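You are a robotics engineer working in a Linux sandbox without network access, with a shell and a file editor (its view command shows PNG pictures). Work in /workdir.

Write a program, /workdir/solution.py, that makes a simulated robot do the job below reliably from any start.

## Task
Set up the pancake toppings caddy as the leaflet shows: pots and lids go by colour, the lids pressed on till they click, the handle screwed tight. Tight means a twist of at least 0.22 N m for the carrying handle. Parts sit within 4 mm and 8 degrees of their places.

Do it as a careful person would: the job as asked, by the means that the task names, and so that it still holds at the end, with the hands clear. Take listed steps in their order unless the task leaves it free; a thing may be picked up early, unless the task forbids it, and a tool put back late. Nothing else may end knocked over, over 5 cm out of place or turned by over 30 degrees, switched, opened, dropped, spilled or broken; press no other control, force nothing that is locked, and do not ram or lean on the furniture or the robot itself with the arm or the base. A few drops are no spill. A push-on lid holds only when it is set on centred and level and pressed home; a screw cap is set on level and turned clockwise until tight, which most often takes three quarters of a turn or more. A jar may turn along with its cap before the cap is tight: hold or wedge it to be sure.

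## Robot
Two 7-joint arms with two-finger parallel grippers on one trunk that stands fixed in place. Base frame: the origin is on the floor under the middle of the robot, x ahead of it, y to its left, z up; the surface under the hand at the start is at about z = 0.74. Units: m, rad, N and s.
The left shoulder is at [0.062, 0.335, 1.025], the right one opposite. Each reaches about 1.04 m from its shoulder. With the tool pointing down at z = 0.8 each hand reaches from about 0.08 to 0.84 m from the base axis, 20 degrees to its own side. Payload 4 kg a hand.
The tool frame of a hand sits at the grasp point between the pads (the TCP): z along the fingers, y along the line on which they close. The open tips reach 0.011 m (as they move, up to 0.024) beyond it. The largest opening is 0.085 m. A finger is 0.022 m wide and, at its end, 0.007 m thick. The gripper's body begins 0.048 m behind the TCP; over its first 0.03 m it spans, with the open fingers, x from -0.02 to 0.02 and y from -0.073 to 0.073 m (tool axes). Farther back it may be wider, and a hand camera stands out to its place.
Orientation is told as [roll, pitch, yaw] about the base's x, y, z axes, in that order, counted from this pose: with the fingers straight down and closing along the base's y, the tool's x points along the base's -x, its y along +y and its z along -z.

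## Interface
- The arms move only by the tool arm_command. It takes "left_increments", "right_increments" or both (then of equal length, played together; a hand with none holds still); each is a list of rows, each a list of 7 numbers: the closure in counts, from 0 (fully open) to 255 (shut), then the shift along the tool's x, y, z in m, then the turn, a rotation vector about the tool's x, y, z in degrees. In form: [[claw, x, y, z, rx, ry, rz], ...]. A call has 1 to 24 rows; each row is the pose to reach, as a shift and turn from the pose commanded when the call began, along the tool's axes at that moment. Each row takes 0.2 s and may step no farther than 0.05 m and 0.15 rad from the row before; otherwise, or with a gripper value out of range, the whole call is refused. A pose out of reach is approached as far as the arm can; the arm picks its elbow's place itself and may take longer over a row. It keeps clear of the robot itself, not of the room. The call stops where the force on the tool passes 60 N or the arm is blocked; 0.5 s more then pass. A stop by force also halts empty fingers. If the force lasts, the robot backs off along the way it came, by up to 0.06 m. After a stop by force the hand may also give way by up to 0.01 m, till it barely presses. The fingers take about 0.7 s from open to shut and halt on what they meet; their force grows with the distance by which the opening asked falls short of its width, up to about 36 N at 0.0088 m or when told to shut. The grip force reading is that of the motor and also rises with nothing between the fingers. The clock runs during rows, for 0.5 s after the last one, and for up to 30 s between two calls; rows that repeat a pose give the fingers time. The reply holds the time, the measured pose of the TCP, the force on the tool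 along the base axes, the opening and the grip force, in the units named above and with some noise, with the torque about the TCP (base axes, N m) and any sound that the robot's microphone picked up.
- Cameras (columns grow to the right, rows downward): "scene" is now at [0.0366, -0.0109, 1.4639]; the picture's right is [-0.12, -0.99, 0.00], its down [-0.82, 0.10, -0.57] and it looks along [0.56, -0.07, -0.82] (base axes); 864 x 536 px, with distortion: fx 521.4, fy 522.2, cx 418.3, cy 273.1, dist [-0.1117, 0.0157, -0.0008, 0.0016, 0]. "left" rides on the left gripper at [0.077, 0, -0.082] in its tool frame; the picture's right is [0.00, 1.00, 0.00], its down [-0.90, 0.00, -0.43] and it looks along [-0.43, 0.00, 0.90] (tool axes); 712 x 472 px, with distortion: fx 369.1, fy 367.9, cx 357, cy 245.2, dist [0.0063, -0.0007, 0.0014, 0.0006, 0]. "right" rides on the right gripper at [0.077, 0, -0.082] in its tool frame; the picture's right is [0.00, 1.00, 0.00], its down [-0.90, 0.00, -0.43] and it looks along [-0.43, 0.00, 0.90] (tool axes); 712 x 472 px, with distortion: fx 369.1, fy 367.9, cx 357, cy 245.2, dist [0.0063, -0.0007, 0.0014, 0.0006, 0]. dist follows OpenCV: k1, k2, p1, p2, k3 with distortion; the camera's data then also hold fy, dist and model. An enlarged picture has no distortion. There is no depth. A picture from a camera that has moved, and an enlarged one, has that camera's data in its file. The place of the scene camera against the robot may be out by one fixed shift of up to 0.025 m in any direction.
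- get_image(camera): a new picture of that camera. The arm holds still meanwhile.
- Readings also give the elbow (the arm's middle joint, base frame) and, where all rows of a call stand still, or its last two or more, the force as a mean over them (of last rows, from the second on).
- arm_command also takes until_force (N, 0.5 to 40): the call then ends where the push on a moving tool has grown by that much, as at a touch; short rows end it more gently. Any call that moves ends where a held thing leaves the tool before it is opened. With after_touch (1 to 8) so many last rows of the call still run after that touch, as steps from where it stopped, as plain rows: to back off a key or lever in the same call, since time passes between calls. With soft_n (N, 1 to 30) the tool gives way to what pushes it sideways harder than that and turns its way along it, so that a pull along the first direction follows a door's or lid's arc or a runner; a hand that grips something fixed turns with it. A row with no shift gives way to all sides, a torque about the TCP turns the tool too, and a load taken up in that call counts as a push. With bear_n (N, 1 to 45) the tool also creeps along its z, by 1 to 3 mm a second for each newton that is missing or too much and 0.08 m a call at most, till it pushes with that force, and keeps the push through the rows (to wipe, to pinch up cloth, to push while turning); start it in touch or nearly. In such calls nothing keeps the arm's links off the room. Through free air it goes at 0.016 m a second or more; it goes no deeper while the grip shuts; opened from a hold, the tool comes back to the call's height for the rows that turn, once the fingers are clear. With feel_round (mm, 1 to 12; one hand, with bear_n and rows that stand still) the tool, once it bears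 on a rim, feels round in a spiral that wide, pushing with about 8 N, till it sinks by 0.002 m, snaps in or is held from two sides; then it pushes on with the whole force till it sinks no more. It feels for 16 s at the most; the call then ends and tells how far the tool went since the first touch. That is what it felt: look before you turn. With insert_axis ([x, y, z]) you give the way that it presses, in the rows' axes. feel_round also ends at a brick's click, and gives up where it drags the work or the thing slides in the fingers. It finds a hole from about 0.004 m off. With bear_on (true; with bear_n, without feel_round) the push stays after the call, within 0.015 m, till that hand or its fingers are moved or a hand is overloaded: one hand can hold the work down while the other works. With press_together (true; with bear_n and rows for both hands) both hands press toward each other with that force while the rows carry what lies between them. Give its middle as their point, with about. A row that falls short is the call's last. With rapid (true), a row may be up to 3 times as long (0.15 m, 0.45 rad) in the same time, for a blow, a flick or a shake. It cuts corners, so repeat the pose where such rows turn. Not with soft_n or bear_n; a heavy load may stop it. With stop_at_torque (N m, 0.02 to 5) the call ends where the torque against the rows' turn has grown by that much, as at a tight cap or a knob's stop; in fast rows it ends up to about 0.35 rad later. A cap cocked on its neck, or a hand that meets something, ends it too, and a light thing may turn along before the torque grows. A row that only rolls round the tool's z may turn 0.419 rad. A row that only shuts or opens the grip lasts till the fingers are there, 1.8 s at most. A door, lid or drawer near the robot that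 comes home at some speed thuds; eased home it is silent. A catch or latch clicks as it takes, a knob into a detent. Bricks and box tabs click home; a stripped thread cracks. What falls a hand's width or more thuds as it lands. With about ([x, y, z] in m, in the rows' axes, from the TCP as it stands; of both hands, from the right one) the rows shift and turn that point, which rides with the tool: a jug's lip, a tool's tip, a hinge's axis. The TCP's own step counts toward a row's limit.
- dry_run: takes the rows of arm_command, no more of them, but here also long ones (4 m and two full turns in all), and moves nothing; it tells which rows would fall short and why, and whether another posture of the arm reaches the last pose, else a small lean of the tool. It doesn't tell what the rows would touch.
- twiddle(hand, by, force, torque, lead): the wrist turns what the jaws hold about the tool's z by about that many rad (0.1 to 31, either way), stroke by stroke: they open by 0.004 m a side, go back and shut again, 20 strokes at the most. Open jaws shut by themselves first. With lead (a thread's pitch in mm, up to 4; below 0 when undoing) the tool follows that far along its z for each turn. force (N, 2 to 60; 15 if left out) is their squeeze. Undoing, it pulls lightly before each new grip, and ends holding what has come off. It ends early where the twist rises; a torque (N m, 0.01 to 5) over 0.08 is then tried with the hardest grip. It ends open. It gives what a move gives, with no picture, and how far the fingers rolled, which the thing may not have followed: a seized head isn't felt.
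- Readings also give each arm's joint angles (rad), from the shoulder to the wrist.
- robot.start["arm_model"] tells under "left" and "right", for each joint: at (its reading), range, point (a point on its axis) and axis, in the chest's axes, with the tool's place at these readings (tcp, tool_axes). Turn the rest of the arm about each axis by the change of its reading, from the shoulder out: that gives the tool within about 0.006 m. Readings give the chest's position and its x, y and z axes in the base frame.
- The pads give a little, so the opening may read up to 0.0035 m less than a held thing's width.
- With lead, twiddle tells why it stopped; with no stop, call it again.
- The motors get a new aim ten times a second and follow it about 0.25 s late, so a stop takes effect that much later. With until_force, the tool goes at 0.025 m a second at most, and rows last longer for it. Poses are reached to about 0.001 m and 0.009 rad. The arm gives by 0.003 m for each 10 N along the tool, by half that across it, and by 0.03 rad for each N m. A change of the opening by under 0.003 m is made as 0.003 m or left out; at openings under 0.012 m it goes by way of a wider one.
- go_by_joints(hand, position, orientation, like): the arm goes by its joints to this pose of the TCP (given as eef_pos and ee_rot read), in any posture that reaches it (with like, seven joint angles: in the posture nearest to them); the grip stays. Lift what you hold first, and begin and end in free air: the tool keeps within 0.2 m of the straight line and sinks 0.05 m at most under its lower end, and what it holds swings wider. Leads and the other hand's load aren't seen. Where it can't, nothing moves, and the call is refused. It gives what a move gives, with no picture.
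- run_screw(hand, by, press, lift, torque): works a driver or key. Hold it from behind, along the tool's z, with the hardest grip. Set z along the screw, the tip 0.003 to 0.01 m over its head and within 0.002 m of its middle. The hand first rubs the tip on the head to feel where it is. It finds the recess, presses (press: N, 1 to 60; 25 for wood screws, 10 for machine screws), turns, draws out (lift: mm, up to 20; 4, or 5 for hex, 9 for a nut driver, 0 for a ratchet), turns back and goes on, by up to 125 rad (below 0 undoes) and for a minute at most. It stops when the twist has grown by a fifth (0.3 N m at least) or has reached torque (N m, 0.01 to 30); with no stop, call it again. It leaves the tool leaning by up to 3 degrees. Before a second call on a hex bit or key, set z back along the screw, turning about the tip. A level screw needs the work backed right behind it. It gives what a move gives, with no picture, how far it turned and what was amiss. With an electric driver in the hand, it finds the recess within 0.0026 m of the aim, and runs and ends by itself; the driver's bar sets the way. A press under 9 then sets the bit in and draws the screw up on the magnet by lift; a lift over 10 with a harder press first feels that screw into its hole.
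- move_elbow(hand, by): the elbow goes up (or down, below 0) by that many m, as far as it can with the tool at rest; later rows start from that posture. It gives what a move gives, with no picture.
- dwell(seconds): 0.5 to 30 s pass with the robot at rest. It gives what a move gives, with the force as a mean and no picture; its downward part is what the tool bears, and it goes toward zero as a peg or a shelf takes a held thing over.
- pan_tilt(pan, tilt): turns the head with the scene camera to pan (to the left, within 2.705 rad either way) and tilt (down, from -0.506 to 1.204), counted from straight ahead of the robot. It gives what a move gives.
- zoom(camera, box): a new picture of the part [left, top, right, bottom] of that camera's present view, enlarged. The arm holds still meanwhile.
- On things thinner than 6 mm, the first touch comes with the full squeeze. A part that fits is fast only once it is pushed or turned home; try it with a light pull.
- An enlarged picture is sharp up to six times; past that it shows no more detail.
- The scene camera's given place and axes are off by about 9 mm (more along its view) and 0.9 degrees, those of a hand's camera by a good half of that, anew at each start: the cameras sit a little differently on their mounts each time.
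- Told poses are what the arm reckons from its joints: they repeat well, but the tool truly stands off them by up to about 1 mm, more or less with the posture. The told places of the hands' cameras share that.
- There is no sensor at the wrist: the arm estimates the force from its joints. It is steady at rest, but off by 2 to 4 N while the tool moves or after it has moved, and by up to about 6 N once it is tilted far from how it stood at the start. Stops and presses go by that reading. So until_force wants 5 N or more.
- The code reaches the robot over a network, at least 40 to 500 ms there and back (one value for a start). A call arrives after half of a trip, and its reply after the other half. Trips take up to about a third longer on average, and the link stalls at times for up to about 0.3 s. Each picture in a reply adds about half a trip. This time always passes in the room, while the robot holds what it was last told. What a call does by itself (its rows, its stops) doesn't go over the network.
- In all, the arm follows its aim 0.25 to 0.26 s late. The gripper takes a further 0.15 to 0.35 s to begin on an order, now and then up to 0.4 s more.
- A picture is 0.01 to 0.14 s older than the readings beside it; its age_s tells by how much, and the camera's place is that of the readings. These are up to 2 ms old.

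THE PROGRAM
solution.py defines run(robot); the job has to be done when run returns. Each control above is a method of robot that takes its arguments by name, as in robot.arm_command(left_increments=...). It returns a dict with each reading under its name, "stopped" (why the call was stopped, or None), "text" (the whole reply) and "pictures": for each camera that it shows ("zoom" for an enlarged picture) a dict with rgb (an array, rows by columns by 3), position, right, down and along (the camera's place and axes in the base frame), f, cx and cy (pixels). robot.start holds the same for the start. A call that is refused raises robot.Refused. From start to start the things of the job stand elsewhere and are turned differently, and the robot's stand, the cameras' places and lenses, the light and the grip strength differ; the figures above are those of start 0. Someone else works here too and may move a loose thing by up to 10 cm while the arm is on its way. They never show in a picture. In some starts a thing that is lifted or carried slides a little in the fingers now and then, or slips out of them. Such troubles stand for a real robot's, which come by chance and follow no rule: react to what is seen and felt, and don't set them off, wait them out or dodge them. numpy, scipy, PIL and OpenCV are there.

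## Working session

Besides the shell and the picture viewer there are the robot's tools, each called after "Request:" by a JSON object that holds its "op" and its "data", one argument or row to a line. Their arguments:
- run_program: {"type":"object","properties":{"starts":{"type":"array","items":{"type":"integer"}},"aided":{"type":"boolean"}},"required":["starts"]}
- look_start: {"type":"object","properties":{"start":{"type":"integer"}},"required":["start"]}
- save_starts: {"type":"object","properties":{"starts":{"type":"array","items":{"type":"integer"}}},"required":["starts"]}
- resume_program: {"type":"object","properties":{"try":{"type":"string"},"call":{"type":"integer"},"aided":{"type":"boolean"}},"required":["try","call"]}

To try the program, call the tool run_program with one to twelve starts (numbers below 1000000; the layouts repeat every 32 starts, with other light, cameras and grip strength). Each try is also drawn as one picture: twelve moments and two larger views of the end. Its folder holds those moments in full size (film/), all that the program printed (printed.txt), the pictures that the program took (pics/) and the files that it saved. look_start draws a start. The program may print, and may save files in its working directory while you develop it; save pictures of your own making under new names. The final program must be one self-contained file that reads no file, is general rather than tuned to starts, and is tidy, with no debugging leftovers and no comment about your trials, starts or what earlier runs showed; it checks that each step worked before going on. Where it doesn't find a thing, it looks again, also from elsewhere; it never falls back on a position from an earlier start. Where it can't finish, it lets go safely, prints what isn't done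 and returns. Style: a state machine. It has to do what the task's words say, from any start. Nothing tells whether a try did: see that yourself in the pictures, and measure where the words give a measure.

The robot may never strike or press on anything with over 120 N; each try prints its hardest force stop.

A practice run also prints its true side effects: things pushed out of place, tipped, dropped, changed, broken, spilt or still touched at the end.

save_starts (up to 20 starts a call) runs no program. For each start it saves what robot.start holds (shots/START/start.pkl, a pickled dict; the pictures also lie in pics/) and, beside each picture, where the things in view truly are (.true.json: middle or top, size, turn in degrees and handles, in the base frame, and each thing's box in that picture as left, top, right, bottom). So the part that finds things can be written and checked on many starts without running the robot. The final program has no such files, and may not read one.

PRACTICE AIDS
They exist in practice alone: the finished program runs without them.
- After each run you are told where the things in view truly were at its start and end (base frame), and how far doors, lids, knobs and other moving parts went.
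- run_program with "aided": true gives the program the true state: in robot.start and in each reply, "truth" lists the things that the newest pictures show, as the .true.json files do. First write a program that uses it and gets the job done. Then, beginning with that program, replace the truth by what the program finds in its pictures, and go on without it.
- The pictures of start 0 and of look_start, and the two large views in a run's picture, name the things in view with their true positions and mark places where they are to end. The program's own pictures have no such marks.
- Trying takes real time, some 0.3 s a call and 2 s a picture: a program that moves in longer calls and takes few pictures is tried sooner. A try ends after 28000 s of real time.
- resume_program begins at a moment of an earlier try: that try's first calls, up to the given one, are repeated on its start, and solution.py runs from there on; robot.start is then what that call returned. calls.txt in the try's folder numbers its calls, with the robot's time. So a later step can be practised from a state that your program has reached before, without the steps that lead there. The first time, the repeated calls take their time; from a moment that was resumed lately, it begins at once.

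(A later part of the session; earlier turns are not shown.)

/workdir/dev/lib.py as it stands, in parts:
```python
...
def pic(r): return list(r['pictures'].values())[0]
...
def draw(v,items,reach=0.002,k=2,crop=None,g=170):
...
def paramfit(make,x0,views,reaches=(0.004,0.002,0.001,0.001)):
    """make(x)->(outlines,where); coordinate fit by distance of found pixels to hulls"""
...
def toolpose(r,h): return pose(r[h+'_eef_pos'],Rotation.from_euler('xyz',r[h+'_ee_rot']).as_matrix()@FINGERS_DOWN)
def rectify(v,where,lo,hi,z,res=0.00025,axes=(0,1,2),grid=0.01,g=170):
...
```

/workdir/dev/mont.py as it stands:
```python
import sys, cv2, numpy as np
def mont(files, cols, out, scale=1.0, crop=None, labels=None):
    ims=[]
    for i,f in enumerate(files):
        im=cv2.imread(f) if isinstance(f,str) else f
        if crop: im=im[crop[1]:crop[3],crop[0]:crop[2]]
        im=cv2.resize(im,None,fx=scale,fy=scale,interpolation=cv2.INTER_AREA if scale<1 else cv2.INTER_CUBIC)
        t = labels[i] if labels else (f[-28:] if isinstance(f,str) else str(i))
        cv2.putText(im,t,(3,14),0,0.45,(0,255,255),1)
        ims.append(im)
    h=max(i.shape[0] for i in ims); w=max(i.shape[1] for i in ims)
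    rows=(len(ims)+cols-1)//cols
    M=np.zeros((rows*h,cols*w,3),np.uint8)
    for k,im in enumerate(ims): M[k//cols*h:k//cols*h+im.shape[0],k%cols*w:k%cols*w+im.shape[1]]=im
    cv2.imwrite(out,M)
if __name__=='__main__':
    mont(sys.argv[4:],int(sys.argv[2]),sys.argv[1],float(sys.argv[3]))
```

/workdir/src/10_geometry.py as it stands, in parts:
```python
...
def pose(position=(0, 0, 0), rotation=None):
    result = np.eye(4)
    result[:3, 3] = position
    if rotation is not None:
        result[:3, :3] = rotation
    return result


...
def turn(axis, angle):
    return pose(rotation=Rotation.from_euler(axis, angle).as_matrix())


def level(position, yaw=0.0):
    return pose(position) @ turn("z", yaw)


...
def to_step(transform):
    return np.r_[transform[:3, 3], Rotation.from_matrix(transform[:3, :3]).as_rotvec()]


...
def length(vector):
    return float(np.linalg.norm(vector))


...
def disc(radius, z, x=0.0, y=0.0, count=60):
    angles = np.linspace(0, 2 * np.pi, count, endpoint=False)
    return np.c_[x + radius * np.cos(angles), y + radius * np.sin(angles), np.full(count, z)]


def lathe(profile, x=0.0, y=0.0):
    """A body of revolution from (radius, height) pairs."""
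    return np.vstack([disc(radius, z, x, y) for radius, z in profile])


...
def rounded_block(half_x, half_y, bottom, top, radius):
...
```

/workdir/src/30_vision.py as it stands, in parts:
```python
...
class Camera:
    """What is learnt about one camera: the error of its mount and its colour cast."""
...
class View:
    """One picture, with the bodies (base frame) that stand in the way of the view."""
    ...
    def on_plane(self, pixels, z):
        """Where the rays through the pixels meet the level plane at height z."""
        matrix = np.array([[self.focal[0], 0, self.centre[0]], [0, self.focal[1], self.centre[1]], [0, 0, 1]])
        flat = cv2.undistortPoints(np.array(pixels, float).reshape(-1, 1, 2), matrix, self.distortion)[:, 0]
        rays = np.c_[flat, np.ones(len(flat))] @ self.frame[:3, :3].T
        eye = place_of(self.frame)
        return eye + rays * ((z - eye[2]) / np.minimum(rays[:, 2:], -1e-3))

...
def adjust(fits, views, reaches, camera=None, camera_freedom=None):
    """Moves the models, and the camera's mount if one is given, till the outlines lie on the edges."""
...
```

View /tmp/m1.png

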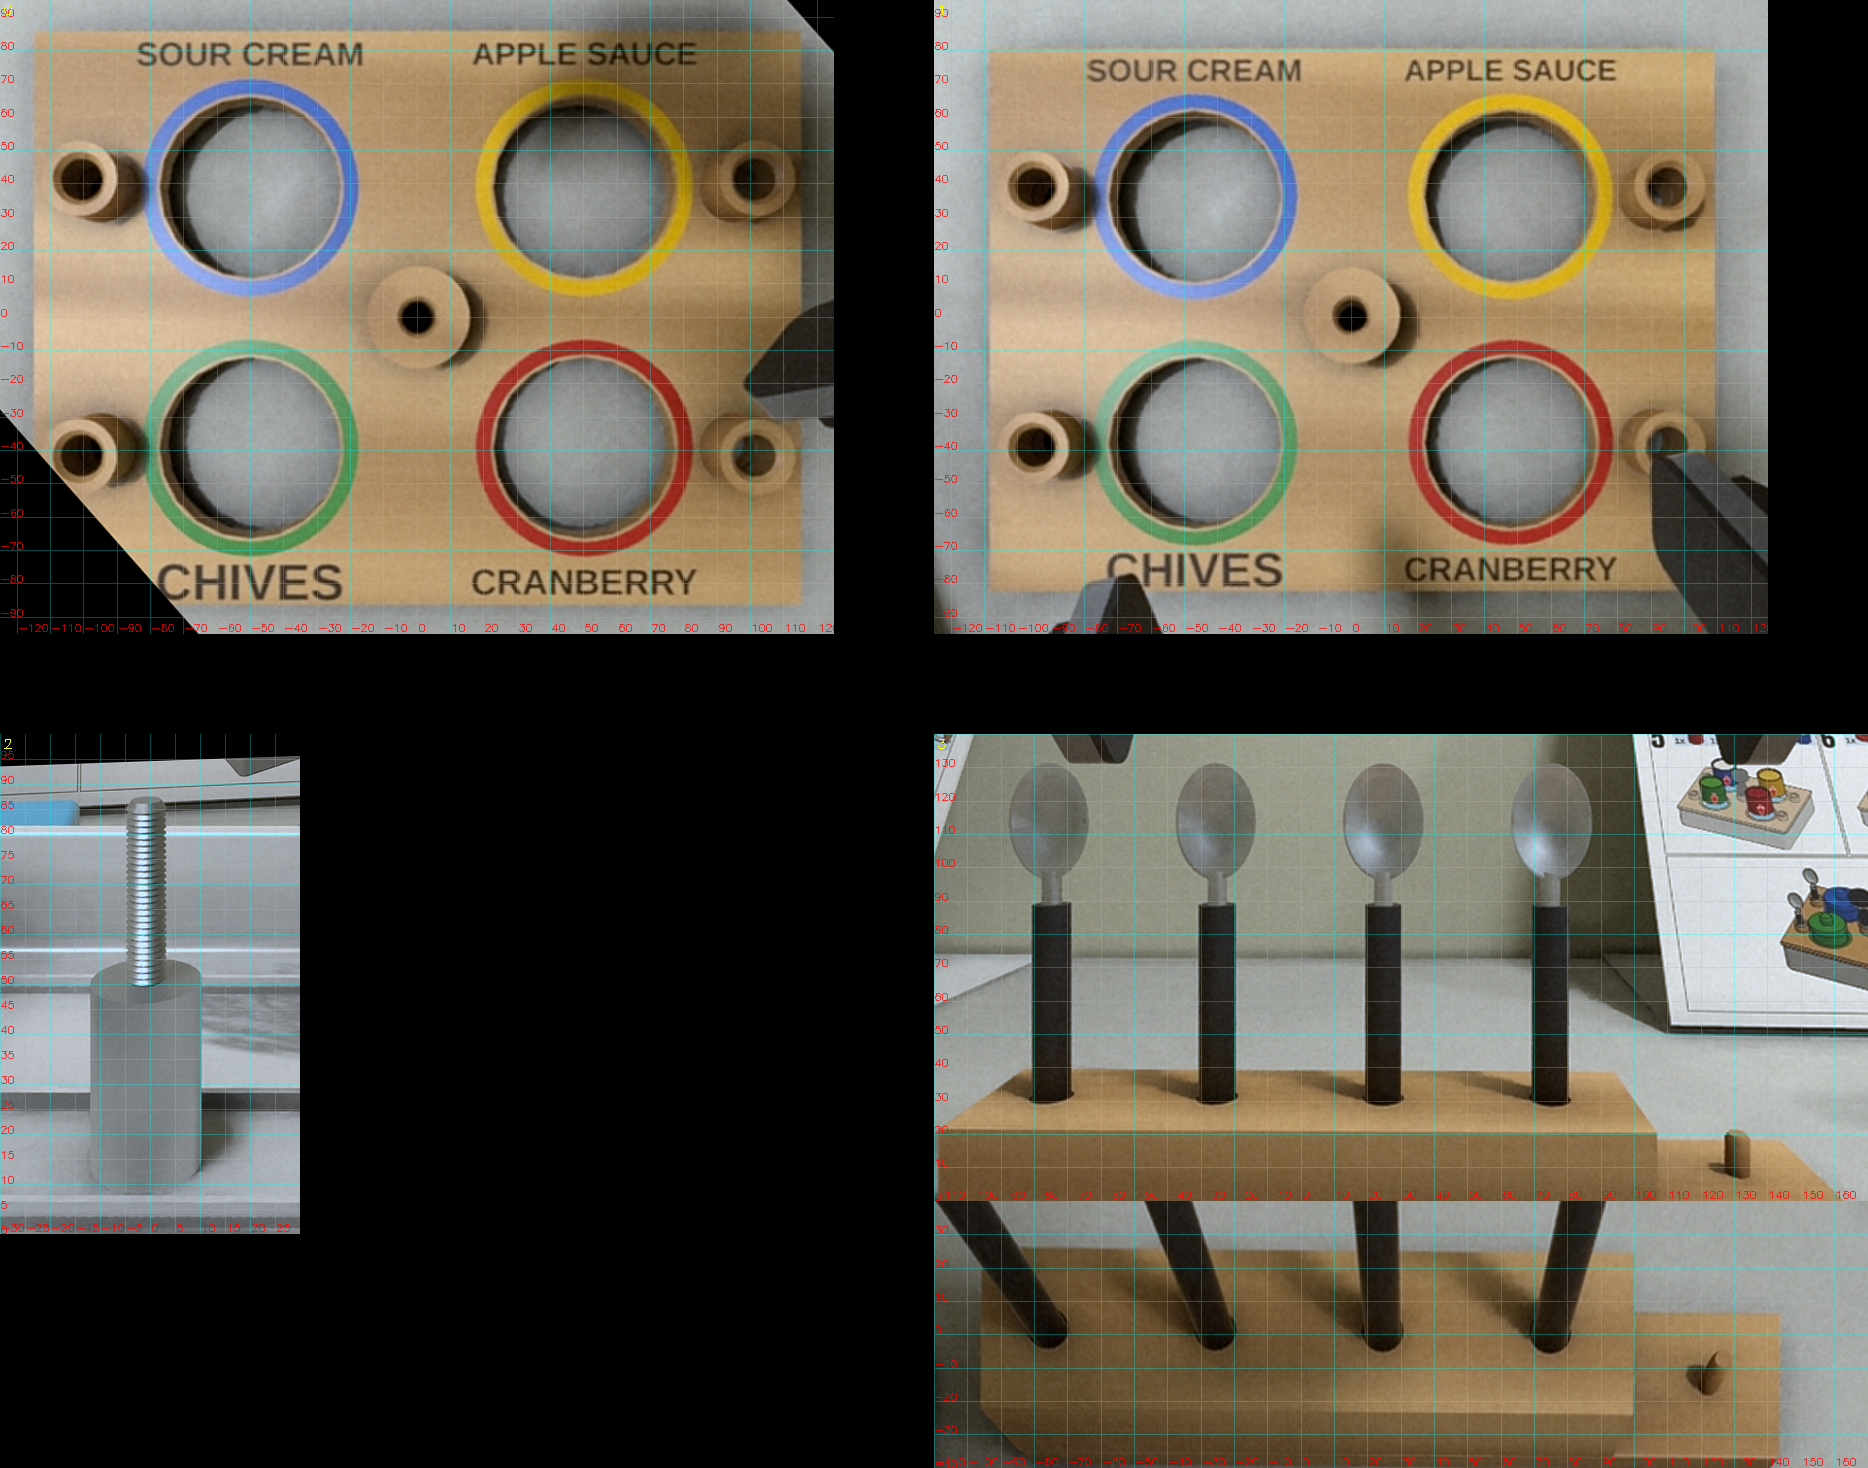

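```bash
cd /workdir
cat > dev/t4.py <<'EOF'
__name__='x'; exec(open('/workdir/dev/t2.py').read())
# handle
def handle(x):
    rb,hb,hn,rn,hh0,hh1,rh,top,ch=x[:9]
    o=[Outline(lathe([(rb,0),(rb,hb),(rn,hn)]),'black'),Outline(lathe([(rn,hn),(rn,hh0)]),'black'),Outline(lathe([(rn,hh0),(rh,hh1),(rh,top-ch),(rh-ch*.3,top-ch*.3),(rh-ch,top)]),'black')]
    return o,pose(x[9:12])@turn('z',x[12]*30)@turn('y',np.pi/2-x[13]*30)
HV=W('handle'); v=HV[1]
a,b=v.on_plane([[220,295],[590,295]],0.755); print(a,b,length(a-b))
x=[.011,.016,.024,.008,.04,.046,.018,.066,.004,a[0],a[1],0.751,np.arctan2(*(b-a)[1::-1])/30,0.12/30]
x=paramfit(handle,x,HV,(0.006,0.004,0.002,0.001,0.0006)); print(x,np.degrees(x[12:]*30))
ims=[draw(v,[handle(x)],k=1,reach=.001) for v in HV]
# right cam
camr=Camera(S['pictures']['right']); T={t['name']:t['centre'] for t in D[0]['truth']}
VR=[View(pic(r),camr) for r in D if r['tag']=='pots']
def lid(x,c): return [Outline(lathe([(x[0],0),(x[0],x[1]-.002),(x[0]-.002,x[1])]),c),Outline(lathe([(x[2],x[1]),(x[2],x[3]-.003),(x[2]-.002,x[3])]),c)]
fits=[Fit(lid([.03,.01,.009,.024],c),level(T[c+' pot lid'][:2]+[.74]),np.array([.01,.01,.004,0,0,0])) for c in('yellow','red','green','blue')]
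fits+=[Fit([Outline(lathe([(.026,0),(.026,.052)]),c)],level(T[n+' pot'][:2]+[.74]),np.array([.01,.01,.004,0,0,0])) for c,n in(('yellow','apple sauce'),('red','cranberry'),('green','chives'),('blue','sour cream'))]
adjust(fits,VR,(0.01,0.006,0.003,0.002,0.001,0.001),camr,np.array([.005]*3+[.01]*3)); print(to_step(camr.mount_error))
for q in fits: print(q.where[:3,3],(q.where-q.guess)[:3,3]*1000,q.support,q.count)
LV=VR+[View(pic(r),camr) for r in D if r['tag']=='lid']
x=paramfit(lambda x:(lid(x,'yellow'),level([x[4],x[5],.74])),[.03,.01,.009,.024,*fits[0].where[:2,3]],LV[-1:]*3+LV); print('lid',x)
ims+=[rectify(LV[-1],level([x[4],x[5],.74]),(-.04,-.01),(.04,.04),0,0.00012,axes=(1,2,0),grid=.005)]
ims+=[draw(v,[(q.outlines,q.where) for q in fits],k=1) for v in (VR[0],VR[-1])]
mont(ims,3,'/tmp/m1.png',0.9)
EOF
time python3 dev/t4.py | tail -n +9
cat > dev/t5.py <<'EOF'
exec(open('/workdir/dev/lib.py').read())
D=pickle.load(open('runs/007_start0/data.pkl','rb')); S=pickle.load(open('shots/0/start.pkl','rb'))
cam=Camera(S['pictures']['left']); camr=Camera(S['pictures']['right'])
W=lambda t,c=cam:[View(pic(r),c) for r in D if r['tag']==t]
o=[Outline(disc(.0325,.013,sx*.05,sy*.039),c,False) for c,sx,sy in(('yellow',1,1),('red',1,-1),('blue',-1,1),('green',-1,-1))]
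f=Fit(o,level([0.466,0.157,0.74],np.radians(178)),np.array([.01,.01,.005,0,0,.05]))
adjust([f],W('deck'),(0.01,0.006,0.003,0.002,0.001,0.001),cam,np.array([.005]*3+[.01]*3)); print(to_step(cam.mount_error),f.where[:3,3])
CV=W('cooler')
cool=lambda x:([Outline(rounded_block(x[0],x[1],0,x[2],x[3]),'marble')],level([x[4],x[5],.74],x[6]*10))
x=paramfit(cool,[.115,.086,.052,.005,.544,-.046,0],CV); print(x); C=cool(x)[1]
pk=lambda x:([Outline(rounded_block(x[0],x[1],0,x[2],x[3]),'ice')],level([x[4],x[5],.74],x[6]*10))
print(paramfit(pk,[.027,.065,.017,.003,.734,.028,-.0035],CV+W('rack')))
ims=[rectify(CV[4],C,(-.125,-.095),(.125,.095),z,0.0003,g=140) for z in (0.013,0.052)]
G=[r for r in D if r['tag']=='grip']
gs=[rectify(View(pic(r),camr),toolpose(r['hand'],'left'),(-.11,-.22),(.11,.04),0,0.0005,axes=ax,g=330) for r,ax in zip(G,[(1,2,0)]*3+[(0,2,1)])]
cv2.imwrite('/tmp/m2.png',np.vstack([np.pad(np.hstack(ims),((0,0),(0,np.hstack(gs).shape[1]-np.hstack(ims).shape[1]),(0,0))),np.hstack(gs)]))
EOF
python3 dev/t5.py
```

```text
[0.7238 0.1205 0.755 ] [0.7565 0.1764 0.755 ] 0.06482825330671511
n 636 mad mm 0.11411563463912862
[0.0108 0.0159 0.024  0.0078 0.0412 0.0468 0.0178 0.0636 0.0022 0.7272 0.1202 0.7524 0.0409 0.0044] [70.2192  7.535 ]
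[-0.0032  0.0026 -0.0132  0.0096  0.0009 -0.0162]
[ 0.5674 -0.1982  0.7387] [-1.5568  0.8154 -1.2907] 0.6047008547008547 283
[ 0.3947 -0.0925  0.7386] [-4.3236  3.5339 -1.4359] 0.896551724137931 78
[ 0.5935 -0.3544  0.739 ] [-0.4593 -1.4407 -0.998 ] 0.756198347107438 366
[ 0.8642 -0.3338  0.7399] [ 4.2004 -0.7603 -0.0931] 0.6867469879518072 57
[ 0.6773 -0.1684  0.7406] [0.3367 1.6267 0.617 ] 0.4320754716981132 229
[ 0.6758 -0.2477  0.7404] [0.82   0.3438 0.3716] 0.5152091254752852 271
[ 0.773  -0.1565  0.7401] [1.9778 1.5002 0.0768] 0.2953846153846154 96
[ 0.7527 -0.2307  0.7402] [1.7154 0.2663 0.226 ] 0.25157232704402516 120
n 1006 mad mm 0.08487229263569705
lid [ 0.0301  0.0101  0.0101  0.0239  0.5668 -0.1992]
[ 0.0002  0.0044  0.0064  0.0025  0.007  -0.0004] [0.4657 0.1562 0.7397]
n 891 mad mm 0.3086292599179975
[ 0.1151  0.0854  0.048   0.      0.5434 -0.0467 -0.0001]
n 676 mad mm 0.2676240440670954
[ 0.026   0.0644  0.0188  0.0043  0.7344  0.0274 -0.0035]
real	0m3.166s
user	0m3.953s
sys	0m0.124s
```

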